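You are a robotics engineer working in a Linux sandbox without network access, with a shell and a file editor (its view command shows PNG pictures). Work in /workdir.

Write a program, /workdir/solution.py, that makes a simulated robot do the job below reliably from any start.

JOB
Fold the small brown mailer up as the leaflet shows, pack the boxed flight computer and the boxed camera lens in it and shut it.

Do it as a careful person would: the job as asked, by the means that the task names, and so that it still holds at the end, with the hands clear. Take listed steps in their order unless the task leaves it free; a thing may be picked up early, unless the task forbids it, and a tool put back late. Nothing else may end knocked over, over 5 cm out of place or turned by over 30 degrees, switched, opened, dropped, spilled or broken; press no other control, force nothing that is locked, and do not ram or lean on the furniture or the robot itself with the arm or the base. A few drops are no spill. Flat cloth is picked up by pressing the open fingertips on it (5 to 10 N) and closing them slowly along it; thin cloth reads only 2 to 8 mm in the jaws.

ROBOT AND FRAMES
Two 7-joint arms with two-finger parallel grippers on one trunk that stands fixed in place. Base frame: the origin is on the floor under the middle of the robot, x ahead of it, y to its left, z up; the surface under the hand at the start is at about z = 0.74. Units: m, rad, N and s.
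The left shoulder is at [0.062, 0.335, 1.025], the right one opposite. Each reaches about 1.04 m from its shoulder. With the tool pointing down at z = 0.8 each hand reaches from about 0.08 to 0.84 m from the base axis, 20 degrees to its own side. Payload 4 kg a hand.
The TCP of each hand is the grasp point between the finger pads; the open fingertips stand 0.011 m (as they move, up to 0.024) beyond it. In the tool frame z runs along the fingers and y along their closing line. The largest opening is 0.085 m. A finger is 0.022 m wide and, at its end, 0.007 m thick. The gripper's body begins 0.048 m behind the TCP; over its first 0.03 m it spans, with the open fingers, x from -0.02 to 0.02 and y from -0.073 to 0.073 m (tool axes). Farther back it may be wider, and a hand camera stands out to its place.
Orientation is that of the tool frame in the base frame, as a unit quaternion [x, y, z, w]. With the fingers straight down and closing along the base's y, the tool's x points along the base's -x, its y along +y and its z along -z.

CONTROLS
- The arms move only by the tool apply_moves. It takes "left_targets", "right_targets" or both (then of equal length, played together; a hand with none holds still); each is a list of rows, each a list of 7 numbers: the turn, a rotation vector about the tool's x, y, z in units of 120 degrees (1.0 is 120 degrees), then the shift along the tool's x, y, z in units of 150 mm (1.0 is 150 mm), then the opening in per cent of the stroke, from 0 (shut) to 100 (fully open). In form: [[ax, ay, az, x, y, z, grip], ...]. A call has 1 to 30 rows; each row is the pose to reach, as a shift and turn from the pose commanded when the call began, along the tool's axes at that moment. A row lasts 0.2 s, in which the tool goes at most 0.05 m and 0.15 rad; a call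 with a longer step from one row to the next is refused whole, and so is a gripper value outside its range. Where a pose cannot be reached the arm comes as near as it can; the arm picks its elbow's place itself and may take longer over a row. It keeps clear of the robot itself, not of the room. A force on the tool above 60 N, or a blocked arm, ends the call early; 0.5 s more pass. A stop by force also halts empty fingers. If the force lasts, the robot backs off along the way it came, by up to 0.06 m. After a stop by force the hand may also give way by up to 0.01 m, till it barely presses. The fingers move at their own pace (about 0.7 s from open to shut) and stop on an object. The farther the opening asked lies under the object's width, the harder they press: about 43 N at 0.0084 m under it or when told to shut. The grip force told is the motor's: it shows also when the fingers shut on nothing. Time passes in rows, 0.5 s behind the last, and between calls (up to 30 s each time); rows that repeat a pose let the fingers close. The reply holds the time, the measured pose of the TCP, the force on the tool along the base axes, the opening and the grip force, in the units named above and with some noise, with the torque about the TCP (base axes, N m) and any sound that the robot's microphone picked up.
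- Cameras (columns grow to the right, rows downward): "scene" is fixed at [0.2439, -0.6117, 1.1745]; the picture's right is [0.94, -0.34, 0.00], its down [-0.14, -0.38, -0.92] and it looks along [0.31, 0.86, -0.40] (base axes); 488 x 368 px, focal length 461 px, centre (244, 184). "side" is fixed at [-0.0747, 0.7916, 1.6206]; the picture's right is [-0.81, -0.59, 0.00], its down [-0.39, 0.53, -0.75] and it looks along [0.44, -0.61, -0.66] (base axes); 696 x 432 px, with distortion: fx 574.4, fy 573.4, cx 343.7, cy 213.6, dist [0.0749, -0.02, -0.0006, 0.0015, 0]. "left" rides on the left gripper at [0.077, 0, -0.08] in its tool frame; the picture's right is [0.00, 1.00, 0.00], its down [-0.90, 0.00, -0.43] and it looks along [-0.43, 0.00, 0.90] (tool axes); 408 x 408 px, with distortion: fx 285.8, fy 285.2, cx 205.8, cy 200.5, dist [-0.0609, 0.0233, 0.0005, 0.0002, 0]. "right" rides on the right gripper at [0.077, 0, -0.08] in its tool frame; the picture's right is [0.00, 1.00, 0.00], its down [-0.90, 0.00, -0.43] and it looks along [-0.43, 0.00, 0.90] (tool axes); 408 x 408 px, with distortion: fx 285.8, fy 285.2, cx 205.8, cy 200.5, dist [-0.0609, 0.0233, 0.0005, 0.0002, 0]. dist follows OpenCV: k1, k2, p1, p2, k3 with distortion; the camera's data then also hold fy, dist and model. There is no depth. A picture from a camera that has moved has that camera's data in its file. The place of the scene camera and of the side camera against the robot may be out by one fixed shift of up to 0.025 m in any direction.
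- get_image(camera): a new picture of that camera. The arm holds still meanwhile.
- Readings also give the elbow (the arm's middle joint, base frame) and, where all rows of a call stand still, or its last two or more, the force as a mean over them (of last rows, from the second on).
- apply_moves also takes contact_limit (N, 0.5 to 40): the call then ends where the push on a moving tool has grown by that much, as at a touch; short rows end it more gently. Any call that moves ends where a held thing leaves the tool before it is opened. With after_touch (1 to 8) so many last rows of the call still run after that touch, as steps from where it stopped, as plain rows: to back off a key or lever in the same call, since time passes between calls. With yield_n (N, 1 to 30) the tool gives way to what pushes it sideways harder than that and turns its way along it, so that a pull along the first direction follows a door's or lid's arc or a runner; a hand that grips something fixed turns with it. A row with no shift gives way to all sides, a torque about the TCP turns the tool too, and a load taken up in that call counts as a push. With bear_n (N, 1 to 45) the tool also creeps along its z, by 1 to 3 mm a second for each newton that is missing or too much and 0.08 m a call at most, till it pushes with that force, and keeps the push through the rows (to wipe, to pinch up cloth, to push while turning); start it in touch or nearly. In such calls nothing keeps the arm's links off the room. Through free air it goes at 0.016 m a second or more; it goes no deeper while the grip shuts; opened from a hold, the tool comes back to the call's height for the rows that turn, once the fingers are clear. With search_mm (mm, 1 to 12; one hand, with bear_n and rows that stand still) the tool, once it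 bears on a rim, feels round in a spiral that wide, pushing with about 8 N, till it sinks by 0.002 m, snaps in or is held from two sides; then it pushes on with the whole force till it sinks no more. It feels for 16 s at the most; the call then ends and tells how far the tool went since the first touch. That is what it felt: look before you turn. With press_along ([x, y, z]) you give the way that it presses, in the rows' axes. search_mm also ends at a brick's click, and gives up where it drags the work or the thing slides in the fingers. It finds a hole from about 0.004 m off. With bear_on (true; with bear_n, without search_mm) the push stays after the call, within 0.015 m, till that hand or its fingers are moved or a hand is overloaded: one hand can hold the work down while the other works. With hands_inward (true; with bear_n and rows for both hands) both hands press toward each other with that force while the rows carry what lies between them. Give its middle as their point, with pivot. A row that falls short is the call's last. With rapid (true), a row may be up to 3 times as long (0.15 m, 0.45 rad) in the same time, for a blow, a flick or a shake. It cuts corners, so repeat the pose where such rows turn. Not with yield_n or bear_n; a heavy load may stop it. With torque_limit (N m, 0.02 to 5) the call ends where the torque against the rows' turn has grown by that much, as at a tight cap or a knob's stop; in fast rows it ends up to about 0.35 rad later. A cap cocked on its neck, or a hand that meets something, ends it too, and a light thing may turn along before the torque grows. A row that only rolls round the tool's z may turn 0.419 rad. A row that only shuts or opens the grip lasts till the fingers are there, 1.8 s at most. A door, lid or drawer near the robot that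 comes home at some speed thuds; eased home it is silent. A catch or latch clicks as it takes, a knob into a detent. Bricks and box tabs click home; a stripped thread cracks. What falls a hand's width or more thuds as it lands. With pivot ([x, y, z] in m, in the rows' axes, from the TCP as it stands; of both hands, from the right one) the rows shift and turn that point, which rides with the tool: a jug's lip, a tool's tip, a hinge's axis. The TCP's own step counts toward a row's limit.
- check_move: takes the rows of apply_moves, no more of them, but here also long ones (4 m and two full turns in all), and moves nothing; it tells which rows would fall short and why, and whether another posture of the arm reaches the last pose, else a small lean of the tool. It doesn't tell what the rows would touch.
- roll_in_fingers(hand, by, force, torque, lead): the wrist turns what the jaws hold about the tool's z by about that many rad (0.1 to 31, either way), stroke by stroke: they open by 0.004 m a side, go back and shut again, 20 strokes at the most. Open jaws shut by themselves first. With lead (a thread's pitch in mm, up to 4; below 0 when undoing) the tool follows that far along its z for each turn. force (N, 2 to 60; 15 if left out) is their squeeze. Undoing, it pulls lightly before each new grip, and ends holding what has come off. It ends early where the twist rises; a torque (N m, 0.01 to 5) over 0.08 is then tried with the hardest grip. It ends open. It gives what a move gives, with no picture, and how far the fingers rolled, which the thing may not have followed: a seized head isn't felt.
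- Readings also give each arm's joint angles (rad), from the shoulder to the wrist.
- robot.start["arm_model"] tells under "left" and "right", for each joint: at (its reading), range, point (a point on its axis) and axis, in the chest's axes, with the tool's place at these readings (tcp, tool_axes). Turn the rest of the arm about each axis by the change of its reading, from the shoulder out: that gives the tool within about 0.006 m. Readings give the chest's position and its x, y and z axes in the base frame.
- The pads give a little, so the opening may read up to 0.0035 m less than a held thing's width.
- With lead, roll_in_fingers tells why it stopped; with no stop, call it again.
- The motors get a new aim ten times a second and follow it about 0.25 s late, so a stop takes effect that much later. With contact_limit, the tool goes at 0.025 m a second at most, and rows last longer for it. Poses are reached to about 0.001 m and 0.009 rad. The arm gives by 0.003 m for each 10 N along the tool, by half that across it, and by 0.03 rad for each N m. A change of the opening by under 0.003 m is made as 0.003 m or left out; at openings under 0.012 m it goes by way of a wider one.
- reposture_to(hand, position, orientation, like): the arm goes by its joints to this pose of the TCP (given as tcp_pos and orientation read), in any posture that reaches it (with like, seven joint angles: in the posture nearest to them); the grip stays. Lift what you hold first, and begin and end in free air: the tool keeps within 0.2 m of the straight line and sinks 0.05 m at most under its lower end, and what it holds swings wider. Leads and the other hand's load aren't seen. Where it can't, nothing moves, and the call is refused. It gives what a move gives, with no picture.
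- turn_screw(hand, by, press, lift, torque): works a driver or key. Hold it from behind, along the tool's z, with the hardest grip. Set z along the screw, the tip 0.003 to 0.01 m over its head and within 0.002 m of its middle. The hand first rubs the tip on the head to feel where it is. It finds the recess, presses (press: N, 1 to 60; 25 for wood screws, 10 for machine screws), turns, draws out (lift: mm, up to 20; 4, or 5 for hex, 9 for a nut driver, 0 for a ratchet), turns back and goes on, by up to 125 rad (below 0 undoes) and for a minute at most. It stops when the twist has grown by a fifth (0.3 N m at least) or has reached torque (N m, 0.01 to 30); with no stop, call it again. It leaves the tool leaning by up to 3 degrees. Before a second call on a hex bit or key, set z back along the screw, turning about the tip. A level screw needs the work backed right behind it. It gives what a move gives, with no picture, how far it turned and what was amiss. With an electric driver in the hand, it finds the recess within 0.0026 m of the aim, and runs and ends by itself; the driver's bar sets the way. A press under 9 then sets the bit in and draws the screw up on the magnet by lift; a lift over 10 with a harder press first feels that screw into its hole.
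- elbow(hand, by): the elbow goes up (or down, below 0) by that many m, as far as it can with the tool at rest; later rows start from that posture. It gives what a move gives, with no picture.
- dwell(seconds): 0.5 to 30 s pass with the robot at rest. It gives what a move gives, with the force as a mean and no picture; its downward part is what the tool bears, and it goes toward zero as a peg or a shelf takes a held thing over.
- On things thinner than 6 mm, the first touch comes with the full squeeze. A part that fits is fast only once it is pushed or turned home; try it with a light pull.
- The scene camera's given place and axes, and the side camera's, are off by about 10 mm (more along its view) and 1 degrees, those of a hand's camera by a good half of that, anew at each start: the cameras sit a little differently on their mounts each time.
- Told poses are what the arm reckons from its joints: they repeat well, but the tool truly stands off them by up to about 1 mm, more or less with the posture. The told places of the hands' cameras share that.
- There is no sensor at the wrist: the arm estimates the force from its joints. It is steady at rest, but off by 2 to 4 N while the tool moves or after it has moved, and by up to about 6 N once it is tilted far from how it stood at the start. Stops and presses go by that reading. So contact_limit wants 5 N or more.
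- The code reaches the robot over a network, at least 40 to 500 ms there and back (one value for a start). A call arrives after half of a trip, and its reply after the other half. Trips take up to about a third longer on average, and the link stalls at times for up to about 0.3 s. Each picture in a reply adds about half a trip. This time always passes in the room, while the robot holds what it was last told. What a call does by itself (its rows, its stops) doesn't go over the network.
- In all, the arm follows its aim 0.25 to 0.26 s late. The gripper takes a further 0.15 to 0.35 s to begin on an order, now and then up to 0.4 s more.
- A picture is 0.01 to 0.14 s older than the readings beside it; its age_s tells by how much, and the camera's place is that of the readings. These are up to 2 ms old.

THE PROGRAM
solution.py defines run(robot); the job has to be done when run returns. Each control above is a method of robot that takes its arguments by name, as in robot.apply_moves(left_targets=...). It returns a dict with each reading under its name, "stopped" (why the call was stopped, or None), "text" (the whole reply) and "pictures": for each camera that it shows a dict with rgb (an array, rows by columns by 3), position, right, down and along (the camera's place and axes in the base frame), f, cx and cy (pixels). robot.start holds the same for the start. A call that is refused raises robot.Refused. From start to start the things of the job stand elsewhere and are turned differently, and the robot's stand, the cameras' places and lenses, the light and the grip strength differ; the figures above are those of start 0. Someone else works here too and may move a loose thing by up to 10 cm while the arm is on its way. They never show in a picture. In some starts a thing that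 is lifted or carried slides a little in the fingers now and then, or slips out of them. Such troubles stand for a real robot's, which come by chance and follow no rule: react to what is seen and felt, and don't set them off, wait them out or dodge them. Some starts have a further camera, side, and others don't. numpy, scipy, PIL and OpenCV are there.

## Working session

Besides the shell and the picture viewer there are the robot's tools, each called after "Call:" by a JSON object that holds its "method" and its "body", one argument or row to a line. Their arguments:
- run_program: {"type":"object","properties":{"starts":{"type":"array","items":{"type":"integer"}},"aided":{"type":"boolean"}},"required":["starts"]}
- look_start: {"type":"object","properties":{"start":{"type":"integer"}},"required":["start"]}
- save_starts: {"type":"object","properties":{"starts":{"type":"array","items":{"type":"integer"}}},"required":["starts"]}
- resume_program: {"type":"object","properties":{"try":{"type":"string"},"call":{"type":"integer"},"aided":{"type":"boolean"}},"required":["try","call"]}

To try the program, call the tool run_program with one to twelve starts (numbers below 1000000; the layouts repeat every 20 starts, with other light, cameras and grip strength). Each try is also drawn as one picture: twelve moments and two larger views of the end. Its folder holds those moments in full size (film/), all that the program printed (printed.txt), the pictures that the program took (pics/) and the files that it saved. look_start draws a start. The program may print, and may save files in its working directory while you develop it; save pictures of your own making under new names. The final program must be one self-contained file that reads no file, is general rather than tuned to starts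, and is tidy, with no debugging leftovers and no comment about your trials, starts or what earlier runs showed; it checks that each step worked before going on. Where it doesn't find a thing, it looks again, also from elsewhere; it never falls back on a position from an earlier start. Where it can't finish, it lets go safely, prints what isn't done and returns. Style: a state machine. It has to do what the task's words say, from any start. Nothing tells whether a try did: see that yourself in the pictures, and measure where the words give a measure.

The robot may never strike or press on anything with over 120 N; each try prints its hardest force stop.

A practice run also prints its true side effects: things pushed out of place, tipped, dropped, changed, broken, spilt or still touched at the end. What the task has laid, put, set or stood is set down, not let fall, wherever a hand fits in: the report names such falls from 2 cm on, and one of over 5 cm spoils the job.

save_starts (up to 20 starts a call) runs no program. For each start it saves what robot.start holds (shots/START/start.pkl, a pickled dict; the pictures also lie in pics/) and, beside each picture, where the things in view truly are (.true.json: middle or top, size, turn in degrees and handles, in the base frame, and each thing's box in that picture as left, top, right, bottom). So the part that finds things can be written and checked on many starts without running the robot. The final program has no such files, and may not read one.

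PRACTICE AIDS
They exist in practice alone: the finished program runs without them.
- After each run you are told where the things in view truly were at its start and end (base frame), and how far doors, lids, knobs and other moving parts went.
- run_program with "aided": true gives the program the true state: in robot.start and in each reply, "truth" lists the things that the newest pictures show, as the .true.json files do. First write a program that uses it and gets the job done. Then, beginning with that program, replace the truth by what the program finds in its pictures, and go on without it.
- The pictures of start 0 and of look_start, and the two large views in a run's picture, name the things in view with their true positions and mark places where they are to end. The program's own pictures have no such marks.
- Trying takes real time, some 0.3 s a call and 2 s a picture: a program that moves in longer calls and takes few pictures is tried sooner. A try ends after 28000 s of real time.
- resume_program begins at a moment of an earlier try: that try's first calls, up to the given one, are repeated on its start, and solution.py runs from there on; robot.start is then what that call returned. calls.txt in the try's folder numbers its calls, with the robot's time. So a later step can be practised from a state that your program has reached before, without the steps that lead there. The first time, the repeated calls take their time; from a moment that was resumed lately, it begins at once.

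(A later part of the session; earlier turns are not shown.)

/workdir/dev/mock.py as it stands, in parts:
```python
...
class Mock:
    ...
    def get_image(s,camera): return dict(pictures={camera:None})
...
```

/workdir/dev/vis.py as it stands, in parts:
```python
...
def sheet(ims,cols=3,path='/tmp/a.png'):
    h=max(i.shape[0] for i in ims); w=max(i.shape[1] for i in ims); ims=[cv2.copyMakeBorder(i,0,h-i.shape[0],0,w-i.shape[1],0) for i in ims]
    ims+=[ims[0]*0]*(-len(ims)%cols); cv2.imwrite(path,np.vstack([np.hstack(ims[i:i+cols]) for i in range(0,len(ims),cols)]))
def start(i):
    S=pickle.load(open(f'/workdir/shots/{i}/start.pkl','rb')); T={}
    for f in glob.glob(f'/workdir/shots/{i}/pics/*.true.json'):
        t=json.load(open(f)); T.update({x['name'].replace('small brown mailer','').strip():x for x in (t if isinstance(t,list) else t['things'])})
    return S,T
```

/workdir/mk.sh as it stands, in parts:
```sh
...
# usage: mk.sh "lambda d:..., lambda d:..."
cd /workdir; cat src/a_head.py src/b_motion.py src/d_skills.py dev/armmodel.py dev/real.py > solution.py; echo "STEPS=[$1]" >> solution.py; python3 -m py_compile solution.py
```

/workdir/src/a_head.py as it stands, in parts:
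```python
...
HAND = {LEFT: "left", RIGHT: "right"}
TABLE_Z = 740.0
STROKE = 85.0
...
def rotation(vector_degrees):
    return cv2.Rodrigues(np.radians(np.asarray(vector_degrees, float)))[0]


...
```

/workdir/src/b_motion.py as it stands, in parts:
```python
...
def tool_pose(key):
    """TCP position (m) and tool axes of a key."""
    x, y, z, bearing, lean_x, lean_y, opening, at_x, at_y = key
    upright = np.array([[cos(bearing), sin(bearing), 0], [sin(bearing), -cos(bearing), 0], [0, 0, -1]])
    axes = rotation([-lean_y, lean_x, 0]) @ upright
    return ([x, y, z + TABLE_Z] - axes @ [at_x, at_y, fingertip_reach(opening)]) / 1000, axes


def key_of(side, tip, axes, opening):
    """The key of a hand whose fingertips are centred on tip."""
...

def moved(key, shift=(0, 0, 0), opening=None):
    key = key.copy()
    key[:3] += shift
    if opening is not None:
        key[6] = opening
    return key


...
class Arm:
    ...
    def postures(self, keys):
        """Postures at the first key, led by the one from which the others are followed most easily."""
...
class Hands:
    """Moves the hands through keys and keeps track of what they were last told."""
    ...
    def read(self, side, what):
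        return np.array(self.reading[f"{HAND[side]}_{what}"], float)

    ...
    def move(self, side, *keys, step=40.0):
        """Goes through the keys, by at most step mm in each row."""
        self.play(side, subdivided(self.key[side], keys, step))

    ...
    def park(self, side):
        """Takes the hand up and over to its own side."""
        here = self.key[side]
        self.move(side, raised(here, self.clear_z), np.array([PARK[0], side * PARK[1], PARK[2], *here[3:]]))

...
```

```bash
cd /workdir; cat src/c_vision.py; cat dev/vis.py; cat /tmp/v1.py
```

```text
# ---------------------------------------------------------------- seeing

def blank_panels():
    """The flat blank: for each panel its parent, a point and the direction of its hinge, and its outline."""
    def box(u0, u1, v0, v1):
        return [(u0, v0), (u1, v0), (u1, v1), (u0, v1)]
    tuck = [(210.1, 72), (239, 72), (256.7, 64.7), (264, 47)]
    ear = np.array([(54.4, 84.8), (54.4, 128.7), (58.4, 132.7), (92, 132.7), (106.5, 113), (109.5, 84.8)])
    wing = [(113.6, 77.2), (117.8, 90), (123, 99.3), (133, 110.6), (143.5, 118.8), (159, 126.5), (188, 126.5), (204, 77.2)]
    panels = {"floor": (None, (0, 0), (0, 0), box(-51.4, 51.4, -88.1, 88.1)),
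              "front wall": ("floor", (-51.4, 0), (0, 1), box(-110.7, -51.4, -84.8, 84.8)),
              "back wall": ("floor", (51.4, 0), (0, -1), box(51.4, 110.6, -84.8, 84.8)),
              "lid": ("back wall", (110.6, 0), (0, -1), box(110.6, 210.1, -77.2, 77.2)),
              "tuck": ("lid", (210.1, 0), (0, -1), tuck + [(u, -v) for u, v in tuck[::-1]])}
    for side, name in HAND.items():
        for part, parent, outline in (("front ear", "front wall", ear * (-1, 1)), ("back ear", "back wall", ear), ("wing", "lid", wing),
                                      ("outer wall", "floor", box(-52.9, 52.9, 88.1, 147.3)),
                                      ("wall top", f"{name} outer wall", box(-50, 50, 147.3, 154)),
                                      ("inner wall", f"{name} wall top", [(-49, 154), (49, 154), (46.4, 211.3), (-46.4, 211.3)])):
            outline = np.array(outline) * (1, side)
            panels[f"{name} {part}"] = (parent, outline[0], (side, 0), outline)
    return panels


class Blank:
    """The mailer as hinged panels, with points strung along their edges."""

    def __init__(self):
        panels = blank_panels()
        self.names = list(panels)
        self.parents = [self.names.index(parent or "floor") for parent, *_ in panels.values()]
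        self.pivots = [np.array([*pivot, 1.5]) for _, pivot, _, _ in panels.values()]
        self.hinges = [np.array([*axis, 0.0]) for _, _, axis, _ in panels.values()]
        self.borders, edges = [], []
        for panel, (*_, outline) in enumerate(panels.values()):
            corners = np.array(outline, float)
            ends = np.roll(corners, -1, 0)
            outward = turned(90, ends - corners) / np.linalg.norm(ends - corners, axis=1)[:, None]
            outward *= np.sign(outward[0] @ (corners[0] - corners.mean(0)))
            self.borders.append((outward, (outward * corners).sum(1)))
            edges += [(panel, *edge) for edge in zip(corners, ends, outward)]
        rows, pieces = [], 0
        for panel, start, end, out in edges:
            length = np.linalg.norm(end - start)
            count, cuts = int(np.ceil(length / 4)), int(np.ceil(length / 28))
            for t in (np.arange(count) + 0.5) / count:
                point = start + (end - start) * t
                beyond = [other for other in range(len(panels)) if self.inside(other, point + 0.5 * out)]
                if length > 8 and (not beyond or beyond[0] == self.parents[panel]):
                    rows += [(panel, pieces + int(t * cuts), bool(beyond), face, *point, 1.5 + 1.5 * face, *out, 0) for face in (1, -1)]
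            pieces += cuts
        rows = np.array(rows)
        self.panel, self.piece, self.on_hinge, self.face = rows[:, :4].astype(int).T
        self.points, self.outward = rows[:, 4:7], rows[:, 7:]

    def inside(self, panel, points):
        outward, limit = self.borders[panel]
        return (points[..., :2] @ outward.T <= limit).all(-1)

    def frames(self, state):
        """Turn and shift of each panel; a state is x, y, yaw and the angles of the hinges."""
        turns, shifts = [rotation([0, 0, state[2]])], [np.array([*state[:2], 0])]
        for parent, pivot, hinge, angle in zip(self.parents[1:], self.pivots[1:], self.hinges[1:], state[3:]):
            turns.append(turns[parent] @ rotation(hinge * angle))
            shifts.append(shifts[parent] + (turns[parent] - turns[-1]) @ pivot)
        return np.array(turns), np.array(shifts)

    def placed(self, state):
        turns, shifts = self.frames(state)
        return np.einsum("nij,nj->ni", turns[self.panel], self.points) + shifts[self.panel]

    def edges(self, state, eye):
        """The edge points that can be seen from eye: their numbers, places and directions."""
        turns, shifts = self.frames(state)
        points, turn = self.placed(state), turns[self.panel]
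        up, out, sight = turn[:, :, 2], np.einsum("nij,nj->ni", turn, self.outward), eye - points
        seen = ((up * sight).sum(1) * self.face > 0) | ((out * sight).sum(1) > 0)
        seen &= (self.on_hinge == 0) | (abs(state[2 + self.panel]) > 25)
        for panel, (turn, shift) in enumerate(zip(turns, shifts)):
            start, way = (points - shift) @ turn, sight @ turn
            t = (1.5 - start[:, 2]) / (way[:, 2] + 1e-9)
            seen &= ~((t > 0.002) & (t < 1) & (self.panel != panel) & self.inside(panel, start + way * t[:, None]))
        return np.flatnonzero(seen), points[seen], np.cross(up, out)[seen]


class View:
    """A picture without distortion, its camera, and the edges in it."""

    def __init__(self, camera, picture, mount):
        self.camera, self.mount = camera, mount
        self.lens = np.array([[picture["f"], 0, picture["cx"]], [0, picture.get("fy", picture["f"]), picture["cy"]], [0, 0, 1]])
        self.told_eye = 1000 * np.array(picture["position"]) - (0, 0, TABLE_Z)
        self.told_axes = np.array([picture["right"], picture["down"], picture["along"]])
        rgb = np.array(picture["rgb"], np.float32)
        if picture.get("dist") is not None:
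            rgb = cv2.undistort(rgb, self.lens, np.array(picture["dist"]))
        self.rgb = cv2.GaussianBlur(rgb, (0, 0), 0.8)
        red, _, blue = self.rgb.transpose(2, 0, 1)
        self.brown = (red > 30) & (red > 1.3 * blue) & ~self.coloured("red")
        dark = cv2.morphologyEx(np.uint8((red < 55) & ~self.brown), cv2.MORPH_OPEN, np.ones((4, 4), np.uint8))
        foreign = dark | self.coloured("red") | self.coloured("blue")
        self.usable = np.float32(grown(self.brown, 3) & ~grown(foreign, 3))
        self.usable[:3] = self.usable[-3:] = self.usable[:, :3] = self.usable[:, -3:] = 0
        level = np.log(self.rgb + 12)
        slope = (cv2.Scharr(level, -1, 1, 0) + 1j * cv2.Scharr(level, -1, 0, 1)) / 32
        doubled = (slope ** 2).mean(2)
        doubled /= abs(doubled) + EDGE_CONTRAST ** 2
        self.field = np.dstack([doubled.real, doubled.imag, np.ones_like(red)]).astype(np.float32) * self.usable[..., None]
        self.blurred = {}

    def coloured(self, colour):
        red, green, blue = self.rgb.transpose(2, 0, 1)
        if colour == "red":
            return (red > 40) & (red > 1.9 * green) & (green < 1.45 * blue + 6)
        return (blue > 30) & (blue > 1.35 * red + 5)

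    def pose(self, mount=None):
        """The camera's place and axes, with the error of its mount (shift and turn) taken out."""
        mount = self.mount if mount is None else mount
        return self.told_eye + mount[:3] @ self.told_axes, rotation(mount[3:]) @ self.told_axes

    def project(self, points, mount=None):
        eye, axes = self.pose(mount)
        pixels = (points - eye) @ (self.lens @ axes).T
        return pixels[..., :2] / np.maximum(pixels[..., 2:], 10)

    def on_level(self, pixels, z):
        eye, axes = self.pose()
        rays = np.c_[pixels, np.ones(len(pixels))] @ np.linalg.inv(self.lens @ axes).T
        return eye + rays * (z - eye[2]) / rays[:, 2:]

    def line(self, points, along):
        """Pixels and unit normals of edge points, and the pixels per mm along the edge."""
        pixels = self.project(points)
        step = self.project(points + along) - pixels
        scale = np.linalg.norm(step, axis=-1) + 1e-6
        return pixels, step[..., ::-1] * (1, -1) / scale[..., None], scale

    def support(self, pixels, normals, blur):
        """How plainly an edge runs through each pixel, square to its normal, and whether that pixel counts."""
        if blur not in self.blurred:
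            self.blurred[blur] = cv2.GaussianBlur(self.field, (0, 0), blur)
        where = np.float32(np.clip(pixels, -9, 9999)).reshape(-1, pixels.shape[-2], 2)
        values = cv2.remap(self.blurred[blur], where, None, cv2.INTER_LINEAR).reshape(*pixels.shape[:-1], 3)
        nx, ny = normals[..., 0], normals[..., 1]
        return values[..., 0] * (nx * nx - ny * ny) + values[..., 1] * 2 * nx * ny, values[..., 2]


class Mailer:
    """Where the mailer stands and how far each hinge is bent, kept up by fitting its edges to pictures."""

    def __init__(self):
        self.blank = Blank()
        self.state = np.zeros(2 + len(self.blank.names))

    @property
    def place(self):
        return self.state[:3].copy()

    def index(self, hinge):
        return 2 + self.blank.names.index(hinge)

    def __getitem__(self, hinge):
        return self.state[self.index(hinge)]

    def __setitem__(self, hinge, angle):
        self.state[self.index(hinge)] = angle

    def evidence(self, state, views, blur=1.0):
        """Length of visible edge that the pictures bear out, and the whole visible length."""
        found = whole = 0
        for view in views:
            _, points, along = self.blank.edges(state, view.pose()[0])
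            if len(points):
                pixels, normals, scale = view.line(points, along)
                support, counts = view.support(pixels, normals, blur)
                found, whole = found + support @ np.minimum(scale, 1), whole + counts @ np.minimum(scale, 1)
        return found, whole

    def score(self, state, views):
        found, whole = self.evidence(state, views)
        return found - 0.15 * whole

    def quality(self, views):
        found, whole = self.evidence(self.state, views)
        return found / (whole + 20)

    def best_places(self, places, views, blur, count):
        """Of many places (x, y, yaw) the ones that fit best, leaving out near neighbours."""
        scores = np.zeros(len(places))
        for view in views:
            _, points, along = self.blank.edges(self.state, view.pose()[0])
            pick = slice(None, None, max(1, len(points) // 130))
            points, along = points[pick] - (*self.state[:2], 0), along[pick]
            for yaw in np.unique(places[:, 2]):
                rows, turn = np.flatnonzero(places[:, 2] == yaw), rotation([0, 0, yaw - self.state[2]]).T
                pixels, normals, scale = view.line(points @ turn + places[rows, None] * (1, 1, 0), along @ turn)
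                scores[rows] += (view.support(pixels, normals, blur)[0] * np.minimum(scale, 1)).sum(1) * pick.step
        best = []
        for _ in range(count):
            best.append(places[scores.argmax()])
            scores[np.linalg.norm((places - best[-1]) * (1, 1, 2.5), axis=1) < 22] = -np.inf
        return best

    def search(self, views, spans, spread=1.0):
        """Looks for the mailer within spans of its last place."""
        candidates = [self.state]
        for place in self.best_places(grid(self.place, spans, (9, 9, 4)), views, 3.5, 8):
            place = self.best_places(grid(place, (9, 9, 4), (3, 3, 1)), views, 2.0, 1)[0]
            candidates.append(np.r_[place[:2], wrap(place[2]), self.state[3:]])
        self.state = max((self.fitted(state, views, spread=spread) for state in candidates), key=lambda state: self.score(state, views))

    def find_angle(self, hinge, views, low, high):
        trials = np.tile(self.state, (int((high - low) / 2) + 1, 1))
        trials[:, self.index(hinge)] = np.linspace(low, high, len(trials))
        self.state = max(trials, key=lambda state: self.score(state, views))

    def fitted(self, state, views, spread=1.0, mounts=()):
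        """The state drawn to the edges in the pictures; the camera mounts that are given are corrected too."""
        size = len(state)
        bent = np.r_[True, True, True, abs(state[3:]) > 1]
        free = np.r_[np.flatnonzero(bent), size + np.arange(6 * len(mounts))].astype(int)
        doubt = np.r_[30, 30, 10, np.full(size - 3, 2.0), np.tile([5, 5, 5, 0.5, 0.5, 0.5], len(mounts))][free]
        expected = np.r_[state, np.zeros(6 * len(mounts))]
        values = np.concatenate([state, *mounts])
        for reach in np.array([5, 3.5, 2.5, 1.5, 1.5]) * (spread, spread, 1, 1, 1):
            nudges = values + 0.05 * np.eye(len(values))[free]
            nudged = [self.blank.placed(nudge[:size]) for nudge in nudges]
            slopes, gaps, weights = [np.zeros((0, len(free)))], [[]], [[]]
            for view in views:
                numbers, points, along = self.blank.edges(values[:size], view.pose()[0])
                if not len(numbers):
                    continue
                pixels, normals, scale = view.line(points, along)
                offsets = np.arange(-2 * reach, 2 * reach + 0.1, 0.25)
                support, counts = view.support(pixels + offsets[:, None, None] * normals, normals, 0.9)
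                member = (np.unique(self.blank.piece[numbers])[:, None] == self.blank.piece[numbers]) * counts.min(0) * np.minimum(scale, 1)
                amount = member.sum(1) + 1e-6
                member /= amount[:, None]
                profile = member @ support.T
                peak = (profile * np.exp(-0.5 * (offsets / (1.5 * reach)) ** 2)).argmax(1)
                own = [k for k, mount in enumerate(mounts) if mount is view.mount]
                moves = [view.project(places[numbers], nudge[size + 6 * own[0]:][:6] if own else None) - pixels
                         for nudge, places in zip(nudges, nudged)]
                slopes.append(member @ (np.array(moves) * normals).sum(2).T / 0.05)
                gaps.append(offsets[peak])
                weights.append(np.clip(profile[np.arange(len(peak)), peak] - 0.1, 0, 1) * np.minimum(amount / 5, 1) * 2)
            slopes, gaps, weights = map(np.concatenate, (slopes, gaps, weights))
            step = np.zeros(len(free))
            for softness in (2 * reach, reach, 0.6 * reach):
                trust = weights / (1 + ((slopes @ step - gaps) / softness) ** 2) ** 2
                step = np.linalg.solve(slopes.T * trust @ slopes + np.diag(doubt ** -2),
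                                       slopes.T @ (trust * gaps) + (expected - values)[free] / doubt ** 2)
            values[free] += step
            for k, mount in enumerate(mounts):
                mount[:] = values[size + 6 * k:][:6]
        return values[:size]


import pickle,json,time,glob,sys
for f in('a_head','b_motion','c_vision'): exec(open(f'/workdir/src/{f}.py').read())
np.set_printoptions(suppress=True,linewidth=200,precision=1)
def overlay(v,m,k=2,state=None):
    im=cv2.resize(np.uint8(np.clip(v.rgb[...,::-1],0,255)),None,fx=k,fy=k,interpolation=cv2.INTER_CUBIC)
    n,p,a=m.blank.edges(m.state if state is None else state,v.pose()[0])
    if len(n):
        px,nr,sc=v.line(p,a); s,c=v.support(px,nr,1.0)
        for q,s_,c_ in zip(px,s,c):
            if abs(q).max()<2000: cv2.circle(im,tuple(np.round(((q+.5)*k-.5)*16).astype(int)),12,(255,0,0) if c_<.5 else (0,200,0) if s_>.2 else (0,0,255),-1,cv2.LINE_AA,4)
    return im
def sheet(ims,cols=3,path='/tmp/a.png'):
    h=max(i.shape[0] for i in ims); w=max(i.shape[1] for i in ims); ims=[cv2.copyMakeBorder(i,0,h-i.shape[0],0,w-i.shape[1],0) for i in ims]
    ims+=[ims[0]*0]*(-len(ims)%cols); cv2.imwrite(path,np.vstack([np.hstack(ims[i:i+cols]) for i in range(0,len(ims),cols)]))
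def start(i):
    S=pickle.load(open(f'/workdir/shots/{i}/start.pkl','rb')); T={}
    for f in glob.glob(f'/workdir/shots/{i}/pics/*.true.json'):
        t=json.load(open(f)); T.update({x['name'].replace('small brown mailer','').strip():x for x in (t if isinstance(t,list) else t['things'])})
    return S,T
exec(open('/workdir/dev/vis.py').read())
ims=[]
for i in range(20):
    S,T=start(i); t0=time.time(); M={c:np.zeros(6) for c in('left','right','scene')}
    V=[View(c,S['pictures'][c],M[c]) for c in M]; m=Mailer(); m.state[:3]=(420,0,0); m.search(V[:2],(180,270,180),1.5); a=m.place; q0=m.quality(V)
    for _ in range(2): m.state=m.fitted(m.state,V,2,list(M.values()))
    tr=np.array([*np.array(T['']['centre'][:2])*1000,T['']['yaw']+90]); print(i,T['boxed camera lens']['foot_top_z'],tr,a-tr,m.place-tr,f'{q0:.2f}',[round(m.quality([v]),2) for v in V],f'{time.time()-t0:.1f}s')
    if i in(5,8): ims+=[overlay(v,m,1.5) for v in V]
sheet(ims)
```

```bash
cd /workdir; cat dev/real.py; cat dev/harness.py; cat dev/armmodel.py
```

```text
# ======== dev wrapper (truth)
import pickle
class Truth:
    def __init__(s,robot): s.r=robot; s.T={}; s.n=0
    def take(s,cam='scene'):
        o=s.r.get_image(camera=cam); s.n+=1; now={}
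        for t in o.get('truth') or []: now[t['name'].replace('small brown mailer','').strip()]=t
        s.T.update(now); s.now=now
        s.ang=dict(sorted((''.join(w[0] for w in n.split()),t['now']) for n,t in now.items() if 'now' in t))
        return o
    def pose(s):
        t=s.T['']; c=np.array(t['centre'])*1000; yaw=t['yaw']+90
        if 'left outer wall' in s.now and 'right outer wall' in s.now:
            d=np.array(s.T['left outer wall']['pivot'])-s.T['right outer wall']['pivot']; yaw=np.degrees(np.arctan2(-d[0],d[1]))
        return np.array([c[0],c[1],yaw])
    def update(s): s.take(); s.place=s.pose()
class Dev(Folder):
    cam='scene'
    boxed=False
    skip=('push','crank')
    def __init__(s,robot):
        np.set_printoptions(suppress=True,linewidth=200)
        robot.start.setdefault('arm_model',ARM_MODEL); robot.start.setdefault('chest position',[0,0,1.0245])
        s.r=robot; s.hands=Hands(robot); s.mailer=Truth(robot); s.look()
        s.hands.note=lambda sd,*a: print('  ',HAND[sd],*a)
    def look(s,cam=None): s.r.get_image(camera=cam) if cam else s.mailer.update()
    def log(s,tag,side=None):
        if tag in s.skip: return
        m=s.mailer; m.take(s.cam); t=''
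        if side: k=moved(s.hands.key[side],s.hands.lag(side)); x,y,a=m.place; t=f"{np.r_[turned(-a,k[:2]-[x,y]),k[2]].round().astype(int)} F{s.hands.read(side,'force').round().astype(int)} w{s.hands.opening(side):.0f}"
        snd=[l for l in s.hands.reading['text'].split('\n') if 'heard' in l]
        print(f"{m.n} {tag}",t,'box',(m.pose()-m.place).round().astype(int),f"tilt{m.T['']['tilt']}" if m.T['']['tilt'] else '',' '.join(f'{k}{v:.0f}' for k,v in m.ang.items() if abs(v)>1.5 and not(s.boxed and k[1:] in('fe','be','ow','wt','iw'))),*snd)
def run(robot):
    d=Dev(robot)
    try:
        for f in STEPS:
            f(d); d.look()
    except (StepFailed,robot.Refused) as e: print('FAILED',e,d.hands.reading['stopped'])
    d.log('end'); print(d.mailer.place.round(1),'clock',d.hands.reading['clock'])

class Thing:
    def __init__(s,d,name):
        t=d.mailer.T[name]; s.place=np.array([t['centre'][0]*1000,t['centre'][1]*1000,t['yaw']]); s.width=min(t['size'][:2])*1000
def where(d):
    d.mailer.take('left'); d.mailer.take('right'); print([(n,d.mailer.T[n]['centre'],d.mailer.T[n]['yaw'],d.mailer.T[n]['tilt']) for n in d.mailer.T if 'boxed' in n])
def exp(d):
    d.boxed=True; d.look(); d.crease_tuck(RIGHT); d.leave_side_wall(LEFT); d.hands.park(LEFT); d.look(); d.shut_lid(RIGHT); print('clicks',d.hands.clicks)
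"""Runs skills on the mock.  exec'd after the src parts."""
import sys,pickle,time; sys.path.insert(0,'/workdir/dev')
import mock as MK
MK.np.set_printoptions(suppress=True,linewidth=200)
for f in('a_head','b_motion','d_skills'): exec(open(f'/workdir/src/{f}.py').read())
_S=pickle.load(open('/workdir/shots/0/start.pkl','rb'))
class ArmMock(MK.Mock):
    """adds least-norm joint tracking"""
    def setup(s):
        s.arms={h:Arm(_S['arm_model'][h],np.array(_S['chest position']),sd) for sd,h in HAND.items()}; s.worst={}
    def as_key(s,h,p,R):
        H=Hands.__new__(Hands); H.reading={h+'_orientation':Rotation.from_matrix(R).as_quat(),h+'_tcp_pos':p,h+'_grip_width':0}
        return H.measured_key(1 if h=='left' else -1)
    def track(s,h,p,R,n=3):
        q,c=s.arms[h].reach(s.S['q'+h][None],s.as_key(h,p,R),n); s.S['q'+h]=q[0]
        if c[0]>s.worst.get(h,(0,))[0]: s.worst[h]=(round(c[0],2),q[0].round(2))
    def reply(s,stopped=None):
        o=super().reply(stopped); o['arm_model']=_S['arm_model']; o['chest position']=_S['chest position']
        if not hasattr(s,'arms'):
            s.setup()
            for h in s.arms: s.S['q'+h]=np.array([0.1,0.1,0,2,0,1.1,0]); s.track(h,*s.S['cmd'][h],20)
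        for h in s.arms: o[h+'_joint angles']=s.S['q'+h]
        return o
    def apply_moves(s,**kw):
        c0=dict(s.S['cmd']); o=super().apply_moves(**kw)
        for h in s.arms:
            if h+'_targets' in kw:
                if not o['stopped']:
                    for r in np.array(kw[h+'_targets']): s.track(h,c0[h][0]+c0[h][1]@r[3:6]*0.15,c0[h][1]@rotation(r[:3]*120))
                s.track(h,*s.S['cmd'][h]); o[h+'_joint angles']=s.S['q'+h]
        return o
    def reposture_to(s,hand,position,orientation,like): print('   reposture',hand,np.round(like,2)); s.S['q'+hand]=np.array(like); return super().reposture_to(hand,position,orientation)
class Truth:
    def __init__(s,r): s.r=r; s.err=np.zeros(3); s.update()
    def update(s):
        p,R=s.r.body(); s.place=np.array([p[0]*1000,p[1]*1000,np.degrees(np.arctan2(R[1,0],R[0,0]))])+s.err; s.angle=s.r.angles()
class Dev(Folder):
    quiet=False
    def __init__(s,state=None,**kw):
        s.r=ArmMock(**kw)
        if state: s.r.load(pickle.load(open(f'/tmp/st_{state}.pkl','rb')))
        s.hands=Hands(s.r); s.mailer=Truth(s.r); s.p0=s.mailer.place.copy()
        s.hands.note=lambda sd,*a: print('  ',HAND[sd],*a)
    def press_down(s,side,*a,**k): s.holder=HAND[side]; super().press_down(side,*a,**k)
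    def look(s,cam=None): s.mailer.update()
    def park(s,side): s.hands.park(side)
    def put(s,x): s.r.d.qpos[0]=x; s.r.advance(20)
    def save(s,n): pickle.dump(s.r.save(),open(f'/tmp/st_{n}.pkl','wb'))
    def log(s,tag,side=None,force=False):
        if (s.quiet or tag in('push','crank')) and not force: return
        r=s.r; p,R=r.body(); t=''
        if side: k=moved(s.hands.key[side],s.hands.lag(side)); x,y,a=s.mailer.place; t=f"{np.r_[turned(-a,k[:2]-[x,y]),k[2]].round(1)} F{r.force(HAND[side]).round(1)} w{s.hands.opening(side):.1f}"
        print(f'[{len(r.frames)}] {tag}',t,'box',(np.array([p[0]*1000,p[1]*1000,np.degrees(np.arctan2(R[1,0],R[0,0]))])-s.mailer.place+s.mailer.err).round(1),f'tilt{np.degrees(np.arccos(min(1,R[2,2]))):.0f}',' '.join(f'{k}{v:.0f}' for k,v in r.angles().items() if abs(v)>1.5 and not(r.d.eq_active.all() and k[1:] in('fe','be','ow','wt','iw'))),r.d.eq_active if r.d.eq_active.any() else '')
        print('      ',' '.join(f"{a.replace('left','L').replace('right','R')}/{b.replace('left','L').replace('right','R')}:{f:.1f}" for (a,b),f in r.touch.items() if f>0.15 and not(a[1:] in('fe','be') and b[1:] in('ow','wt','iw')) and (a,b) not in(('base','blue'),('base','red')) and not(f>10 and f<35 and getattr(s,'holder','#')+'.pad' in a+b))); r.touch={}
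    def end(s): s.log('end',force=True); print('worst',s.r.worst,'time',round(s.r.d.time))

def go(state,steps,save=None,sheet=None,**kw):
    d=Dev(state,**kw); t=time.time()
    try:
        for f in steps:
            d.look(); f(d)
        if save: d.save(save)
    except StepFailed as e: print('FAILED',e)
    d.end(); print(f'{time.time()-t:.0f}s real')
    return d
def setbox(d,x=0.48,extra={}):
    r=d.r; A=dict(fw=89.5,bw=89.5,t=31); R=dict(fw=88,bw=86,t=31)
    for n in 'lr': A.update({n+'fe':90,n+'be':90,n+'ow':90,n+'wt':90,n+'iw':90}); R.update({n+'fe':88,n+'be':88,n+'ow':60,n+'wt':60,n+'iw':70})
    A.update(extra); R.update(extra)
    for n,a in A.items(): i=MK.HINGES.index(n); r.d.qpos[r.hq[i]]=np.radians(a); r.S['rest'][i]=R[n]
    r.d.qpos[0]=x; r.m.eq_data[0,3:6]=[0,0.0814,0.0012]; r.m.eq_data[1,3:6]=[0,-0.0814,0.0012]; r.d.eq_active[:]=1; r.advance(300); d.look()
class Thing:
    def __init__(s,d,n):
        p,R=d.r.body(n); s.place=np.array([p[0]*1000,p[1]*1000,np.degrees(np.arctan2(R[1,0],R[0,0]))]); s.width=52 if n=='blue' else 46
ARM_MODEL={'left': {'at': [0.46007, 0.43476, 0.9793, 1.37026, -0.35779, 1.52175, -2.65046], 'range': [[-3.05433, 3.05433], [-2.19911, 2.19911], [-3.05433, 3.05433], [0.03491, 2.53073], [-3.05433, 3.05433], [-2.04204, 2.04204], [-3.05433, 3.05433]], 'point': [[0.06, 0.33, -0.1284], [0.0624, 0.3348, 0.0], [0.1446, 0.3012, 0.1908], [0.2267, 0.2565, 0.3794], [0.413, 0.3495, 0.3668], [0.5063, 0.3993, 0.3616], [0.5064, 0.3991, 0.1941]], 'axis': [[0.0, 0.0, -1.0], [0.444, 0.896, 0.0], [0.3774, -0.187, 0.907], [-0.427, 0.8339, 0.3497], [0.8804, 0.4716, -0.0495], [-0.4721, 0.8815, -0.0001], [-0.0003, -0.0003, -1.0]], 'slides': [False, False, False, False, False, False, False], 'tcp': [0.5063, 0.399, 0.0521], 'tool_axes': [[-1.0, -0.0006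, 0.0003], [-0.0006, 1.0, -0.0003], [-0.0003, -0.0003, -1.0]]}, 'right': {'at': [0.36076, 0.3913, -0.3187, 1.27653, 0.1199, 1.4933, 2.47505], 'range': [[-3.05433, 3.05433], [-2.19911, 2.19911], [-3.05433, 3.05433], [0.03491, 2.53073], [-3.05433, 3.05433], [-2.04204, 2.04204], [-3.05433, 3.05433]], 'point': [[0.06, -0.33, -0.1284], [0.0619, -0.335, 0.0], [0.1392, -0.3127, 0.1945], [0.2104, -0.2793, 0.3897], [0.3699, -0.1459, 0.3741], [0.4528, -0.0805, 0.3658], [0.4525, -0.0804, 0.1983]], 'axis': [[0.0, 0.0, 1.0], [-0.353, 0.9356, 0.0], [-0.3568, -0.1346, -0.9244], [-0.6063, 0.7862, 0.1195], [-0.7836, -0.6163, 0.0786], [-0.6181, 0.7861, 0.0002], [0.0011, 0.0005, 1.0]], 'slides': [False, False, False, False, False, False, False], 'tcp': [0.4523, -0.0805, 0.0563], 'tool_axes': [[-1.0, 0.0002, 0.0011], [0.0001, 1.0, -0.0005], [-0.0011, -0.0005, -1.0]]}}
```

```bash
cd /workdir; cat > /tmp/s1.py <<'E'
exec(open('/workdir/dev/vis.py').read())
ims=[]
for i in (0,3,7,12):
    S,T=start(i)
    ims+=[np.ascontiguousarray(np.uint8(S['pictures'][c]['rgb'])[...,::-1]) for c in('left','right','scene')]
sheet(ims)
for i in range(20):
    S,T=start(i); p=S['pictures']['scene']
    lf=[n for n in T if 'leaf' in n or 'sheet' in n or 'instr' in n]
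    print(i,np.round(np.array(T['']['centre'][:2])*1000),round(T['']['yaw']+90),[(np.round(np.array(T[n]['centre'][:2])*1000).tolist(),round(T[n]['yaw'])) for n in T if 'boxed' in n or n in lf],'scene',np.round(np.array(p['position'])*1000),round(p['f']),p['rgb'].shape[:2],S['pictures']['left']['rgb'].shape[:2],round(S['pictures']['left']['f']),'side' in S['pictures'])
print(T.keys()); print([T[n] for n in T if 'boxed' in n or n in lf])
E
python3 /tmp/s1.py
```

```text
0 [451. 124.] 12 [([529.0, 378.0], 101), ([509.0, -201.0], -108)] scene [ 244. -612. 1174.] 461 (368, 488) (408, 408) 286 True
1 [432.  25.] -17 [([457.0, 313.0], -16), ([521.0, -278.0], -4)] scene [ 108.  686. 1208.] 471 (368, 488) (408, 408) 286 True
2 [438. -57.] -23 [([532.0, 256.0], -153), ([497.0, -300.0], 33)] scene [ 153. -710. 1082.] 504 (368, 488) (408, 408) 286 True
3 [370.   0.] -16 [([482.0, 306.0], -77), ([393.0, -278.0], -105), ([795.0, 50.0], -90)] scene [ 111. -692. 1190.] 494 (368, 488) (408, 408) 286 True
4 [ 469. -171.] 25 [([512.0, 182.0], 27), ([523.0, -445.0], 163)] scene [  -67. -1099.  1201.] 506 (368, 488) (408, 408) 286 True
5 [415. 121.] 9 [([483.0, 379.0], -95), ([491.0, -208.0], -8)] scene [  15.  711. 1126.] 492 (368, 488) (408, 408) 286 True
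6 [428.   9.] 8 [([388.0, 304.0], -28), ([397.0, -291.0], 134)] scene [ 178. -767. 1070.] 506 (368, 488) (408, 408) 286 True
7 [370.  44.] -1 [([373.0, 339.0], 91), ([363.0, -263.0], -74)] scene [  73.  774. 1128.] 491 (368, 488) (408, 408) 286 True
8 [ 364. -143.] 27 [([379.0, 234.0], -86), ([386.0, -402.0], 172)] scene [  32. -817. 1034.] 506 (368, 488) (408, 408) 286 True
9 [439. -80.] 112 [([465.0, 260.0], 2), ([397.0, -323.0], -8)] scene [ 153.  692. 1194.] 479 (368, 488) (408, 408) 286 True
10 [360. -72.] 5 [([393.0, 285.0], 137), ([403.0, -338.0], -175), ([745.0, -50.0], -90)] scene [ 262.  772. 1047.] 484 (368, 488) (408, 408) 286 True
11 [375.  70.] -24 [([341.0, 371.0], -45), ([414.0, -258.0], 119)] scene [ 151. -735. 1050.] 506 (368, 488) (408, 408) 286 True
12 [ 435. -102.] 21 [([388.0, 336.0], -19), ([399.0, -338.0], 54)] scene [ 114. -793. 1042.] 506 (368, 488) (408, 408) 286 True
13 [393. -57.] -39 [([432.0, 293.0], 56), ([381.0, -291.0], -77)] scene [ 202.  788. 1131.] 491 (368, 488) (408, 408) 286 True
14 [499. -55.] 60 [([493.0, 305.0], -129), ([526.0, -313.0], -154)] scene [ 207. 1097. 1182.] 506 (368, 488) (408, 408) 286 True
15 [327.  40.] -16 [([346.0, 398.0], -104), ([430.0, -235.0], 119)] scene [ 170. -698. 1120.] 506 (368, 488) (408, 408) 286 True
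16 [480. -14.] 14 [([443.0, 302.0], -9), ([444.0, -312.0], -154)] scene [ 315.  789. 1121.] 479 (368, 488) (408, 408) 286 True
17 [454.  20.] -54 [([441.0, 348.0], 50), ([429.0, -317.0], 31)] scene [ 111. -727. 1135.] 488 (368, 488) (408, 408) 286 True
18 [412.  50.] 112 [([397.0, 386.0], 67), ([469.0, -253.0], -60)] scene [ 143.  839. 1096.] 478 (368, 488) (408, 408) 286 True
19 [359. -85.] -21 [([392.0, 202.0], 27), ([413.0, -429.0], -62)] scene [ 229. -871. 1162.] 461 (368, 488) (408, 408) 286 True
dict_keys(['', 'boxed flight computer', 'inside', 'boxed camera lens', 'left outer wall', 'left wall top', 'left front ear', 'left inner wall', 'left back ear', 'right lid wing', 'front wall', 'back wall', 'right back ear', 'left lid wing', 'right inner wall', 'tuck flap'])
[{'name': 'boxed flight computer', 'centre': [0.392, 0.202, 0.748], 'size': [0.072, 0.052, 0.017], 'yaw': 27.0, 'tilt': 0, 'foot_top_z': [0.74, 0.757], 'box': [309, 108, 370, 180]}, {'name': 'boxed camera lens', 'centre': [0.413, -0.429, 0.748], 'size': [0.056, 0.046, 0.017], 'yaw': -62.0, 'tilt': 0, 'foot_top_z': [0.74, 0.757]}]
```

View /tmp/a.png

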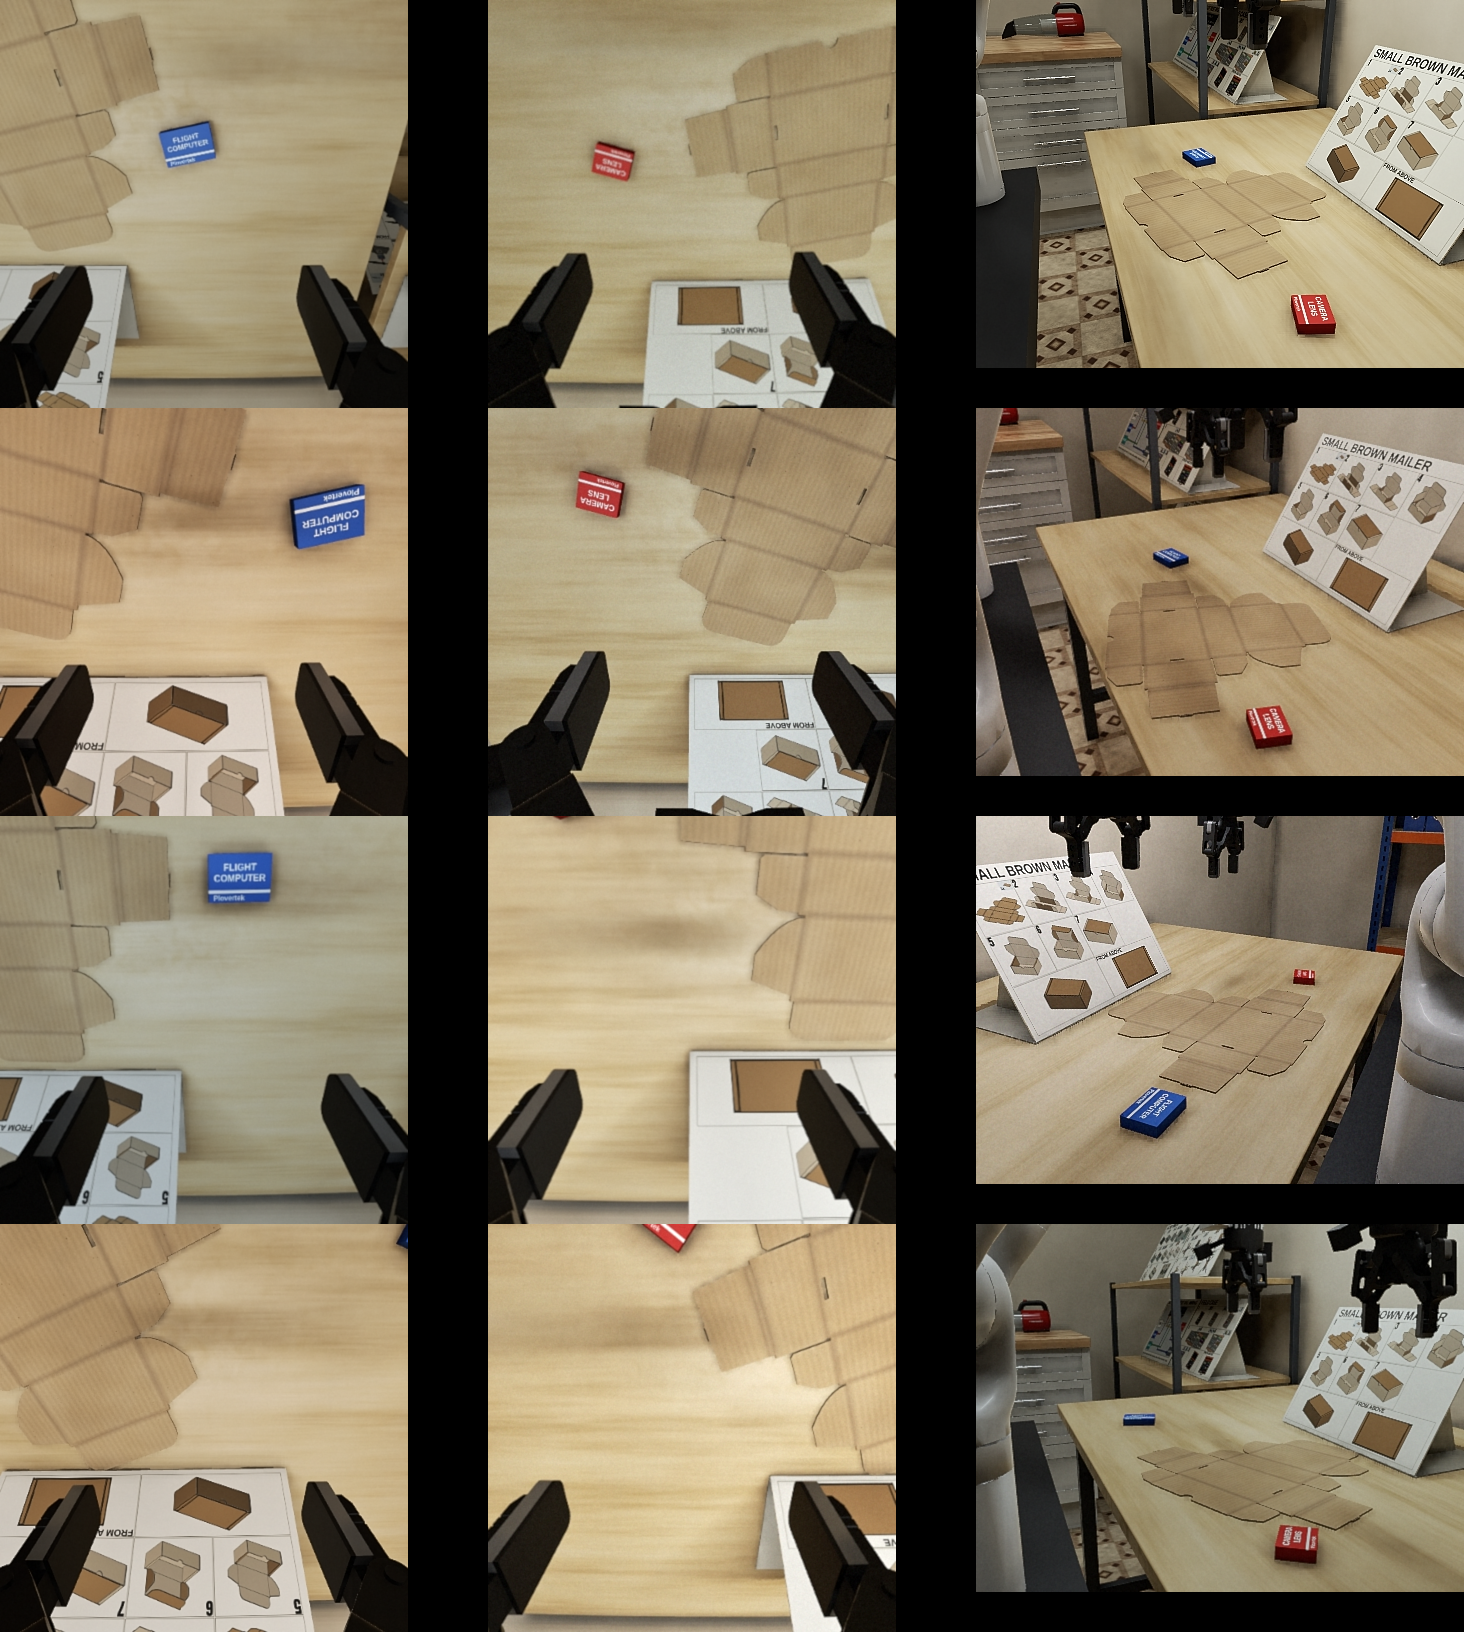

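```bash
cd /workdir; python3 - <<'E'
import re
s=open('src/b_motion.py').read()
s=s.replace('''def moved(key, shift''','''def watching(side, tip, bearing, target):
    """The key of an open hand at tip, leaning so that its camera has the target in sight."""
    key = np.array([*tip, bearing, 0, 0, STROKE, 0, 0], float)
    for _ in range(8):
        position, axes = tool_pose(key)
        sight = np.array(target) + (0, 0, TABLE_Z) - 1000 * position - axes @ CAMERA_AT
        turn = np.degrees(np.cross(axes @ CAMERA_AIM, sight / np.linalg.norm(sight)))
        key[4:6] = key_of(side, tip, rotation(turn) @ axes, STROKE)[4:6]
    return key


def moved(key, shift''',1)
open('src/b_motion.py','w').write(s)
s=open('src/a_head.py').read()
s=s.replace("EDGE_CONTRAST","CAMERA_AT = (77.0, 0.0, -80.0)\nCAMERA_AIM = (-0.3, 0.0, 0.954)\nEDGE_CONTRAST",1)
open('src/a_head.py','w').write(s)
E
cat > /tmp/s2.py <<'E'
exec(open('/workdir/dev/vis.py').read())
for i in range(0,20,3):
    S,T=start(i)
    for h in('left','right'):
        p=S['pictures'][h]; R=Rotation.from_quat(S[h+'_orientation']).as_matrix(); print(i,h,R.T@(np.array(p['position'])-S[h+'_tcp_pos'])*1000,100*R.T@p['along'],np.array(S[h+'_tcp_pos'])*1000)
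S,T=start(0); H=Hands(type('R',(),{'start':S}))
for tip,b in (((430,330,260),-180),((430,330,260),-90),((430,330,260),0),((430,330,260),90),((430,300,280),-180),((430,300,280),0),((430,300,280),90),((360,110,230),-180),((420,100,230),-90),((480,110,230),0)):
    k=watching(1,tip,b,(450,0,30)); q,c=H.arm[1].postures([k]); print(k,c[:3]*10,q[0])
E
python3 /tmp/s2.py
```

```text
0 left [ 77.   -0.1 -79.8] [-43.1  -0.   90.2] [ 506.2  399.  1076.9]
0 right [ 76.5   0.8 -79. ] [-43.2  -0.1  90.2] [ 452.1  -80.5 1081. ]
3 left [ 76.9  -0.1 -79.7] [-42.9  -0.1  90.3] [516.5 168.9 979.4]
3 right [ 77.3   0.9 -79.2] [-42.7  -0.   90.4] [ 436.4 -146.6 1072.1]
6 left [ 77.    0.1 -79.6] [-43.    0.   90.3] [ 417.2  192.9 1070. ]
6 right [ 75.9  -0.  -78.9] [-43.1  -0.1  90.3] [ 516.1 -172.   998.2]
9 left [ 77.   -0.3 -79.6] [-43.1   0.1  90.2] [ 430.3  161.4 1054.9]
9 right [ 77.2   0.9 -78.6] [-43.1   0.1  90.2] [ 444.2 -313.  1073.7]
12 left [ 77.2  -0.  -79.5] [-43.1  -0.   90.2] [ 536.2   90.6 1009. ]
12 right [ 77.6   0.8 -79.4] [-43.    0.   90.3] [ 540.  -318.7  991.8]
15 left [ 77.1   0.4 -79.5] [-42.9   0.1  90.3] [ 475.2  262.5 1045.7]
15 right [ 76.1  -0.8 -78.9] [-43.    0.1  90.3] [ 451.3  -84.8 1032.6]
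18 left [ 77.1  -0.1 -79.3] [-43.1  -0.1  90.2] [ 469.1  274.3 1058.7]
18 right [ 77.6   1.4 -78.7] [-43.1  -0.1  90.2] [ 522.5 -150.2  986.1]
[ 430.   330.   260.  -180.     9.4   55.5   85.     0.     0. ] [2.3 2.3 2.3] [-0.8  0.6 -0.3  1.6 -0.6  1.6 -2.5]
[430.  330.  260.  -90.   -3.2  66.   85.    0.    0. ] [1.2 1.2 1.2] [-1.1  0.8 -0.7  1.8 -0.6  1.4  2.3]
[430.  330.  260.    0.  -16.1  55.3  85.    0.    0. ] [1. 1. 1.] [-1.   0.5 -0.4  1.9 -0.8  1.3  1.1]
[430.  330.  260.   90.   -3.5  44.2  85.    0.    0. ] [0.6 0.6 0.6] [-0.7  0.4 -0.2  1.8 -0.6  1.4 -0.8]
[ 430.   300.   280.  -180.     8.8   50.5   85.     0.     0. ] [2.4 2.4 2.4] [-0.6  0.5 -0.2  1.6  2.5 -1.6  0.6]
[430.  300.  280.    0.  -15.5  50.3  85.    0.    0. ] [1. 1. 1.] [-0.8  0.3 -0.2  2.  -0.8  1.3  1. ]
[430.  300.  280.   90.   -3.5  39.5  85.    0.    0. ] [0.6 0.6 0.6] [-0.6  0.3 -0.2  1.8 -0.6  1.3 -0.9]
[ 360.   110.   230.  -180.   -15.5   27.7   85.     0.     0. ] [6.6 6.6 6.6] [-0.2 -0.  -0.5  2.3  2.4 -0.6  0.3]
[420.  100.  230.  -90.   -7.9  32.1  85.    0.    0. ] [1.4 1.4 1.4] [ 0.1  0.2 -0.1  2.1 -0.7  0.8  1.9]
[480.  110.  230.    0.    1.7  28.8  85.    0.    0. ] [0.2 0.2 0.2] [ 0.1  0.4 -0.   1.7 -0.6  1.1  0.1]
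```

```bash
cd /workdir; cat > dev/survey_exp.py <<'E'

import pickle,time
def run(robot):
    H=Hands(robot); out=[]
    def shot(cam,tag):
        o=robot.get_image(camera=cam); out.append((cam,tag,o['pictures'][cam],o.get('truth')))
    for c in ('left','right','scene'): out.append((c,'start',robot.start['pictures'][c],robot.start.get('truth')))
    for side in HAND: H.park(side)
    for side in HAND:
        for tag,(x,y,z),b in (('p180',(430,300,280),-180),('n180',(380,110,240),-180),('n90',(420,110,240),-90),('n0',(460,110,240),0),('p0',(430,300,280),0),('p90',(430,300,280),90)):
            k=watching(side,(x,side*y,z),side*b,(420,0,0))
            t=H.reading['clock']
            H.move(side,k)
            shot(HAND[side],tag)
    shot('scene','end')
    print(H.reading['clock'])
    pickle.dump(out,open('views.pkl','wb'))
E
cat src/a_head.py src/b_motion.py dev/survey_exp.py > solution.py
```

```text
(no output)
```

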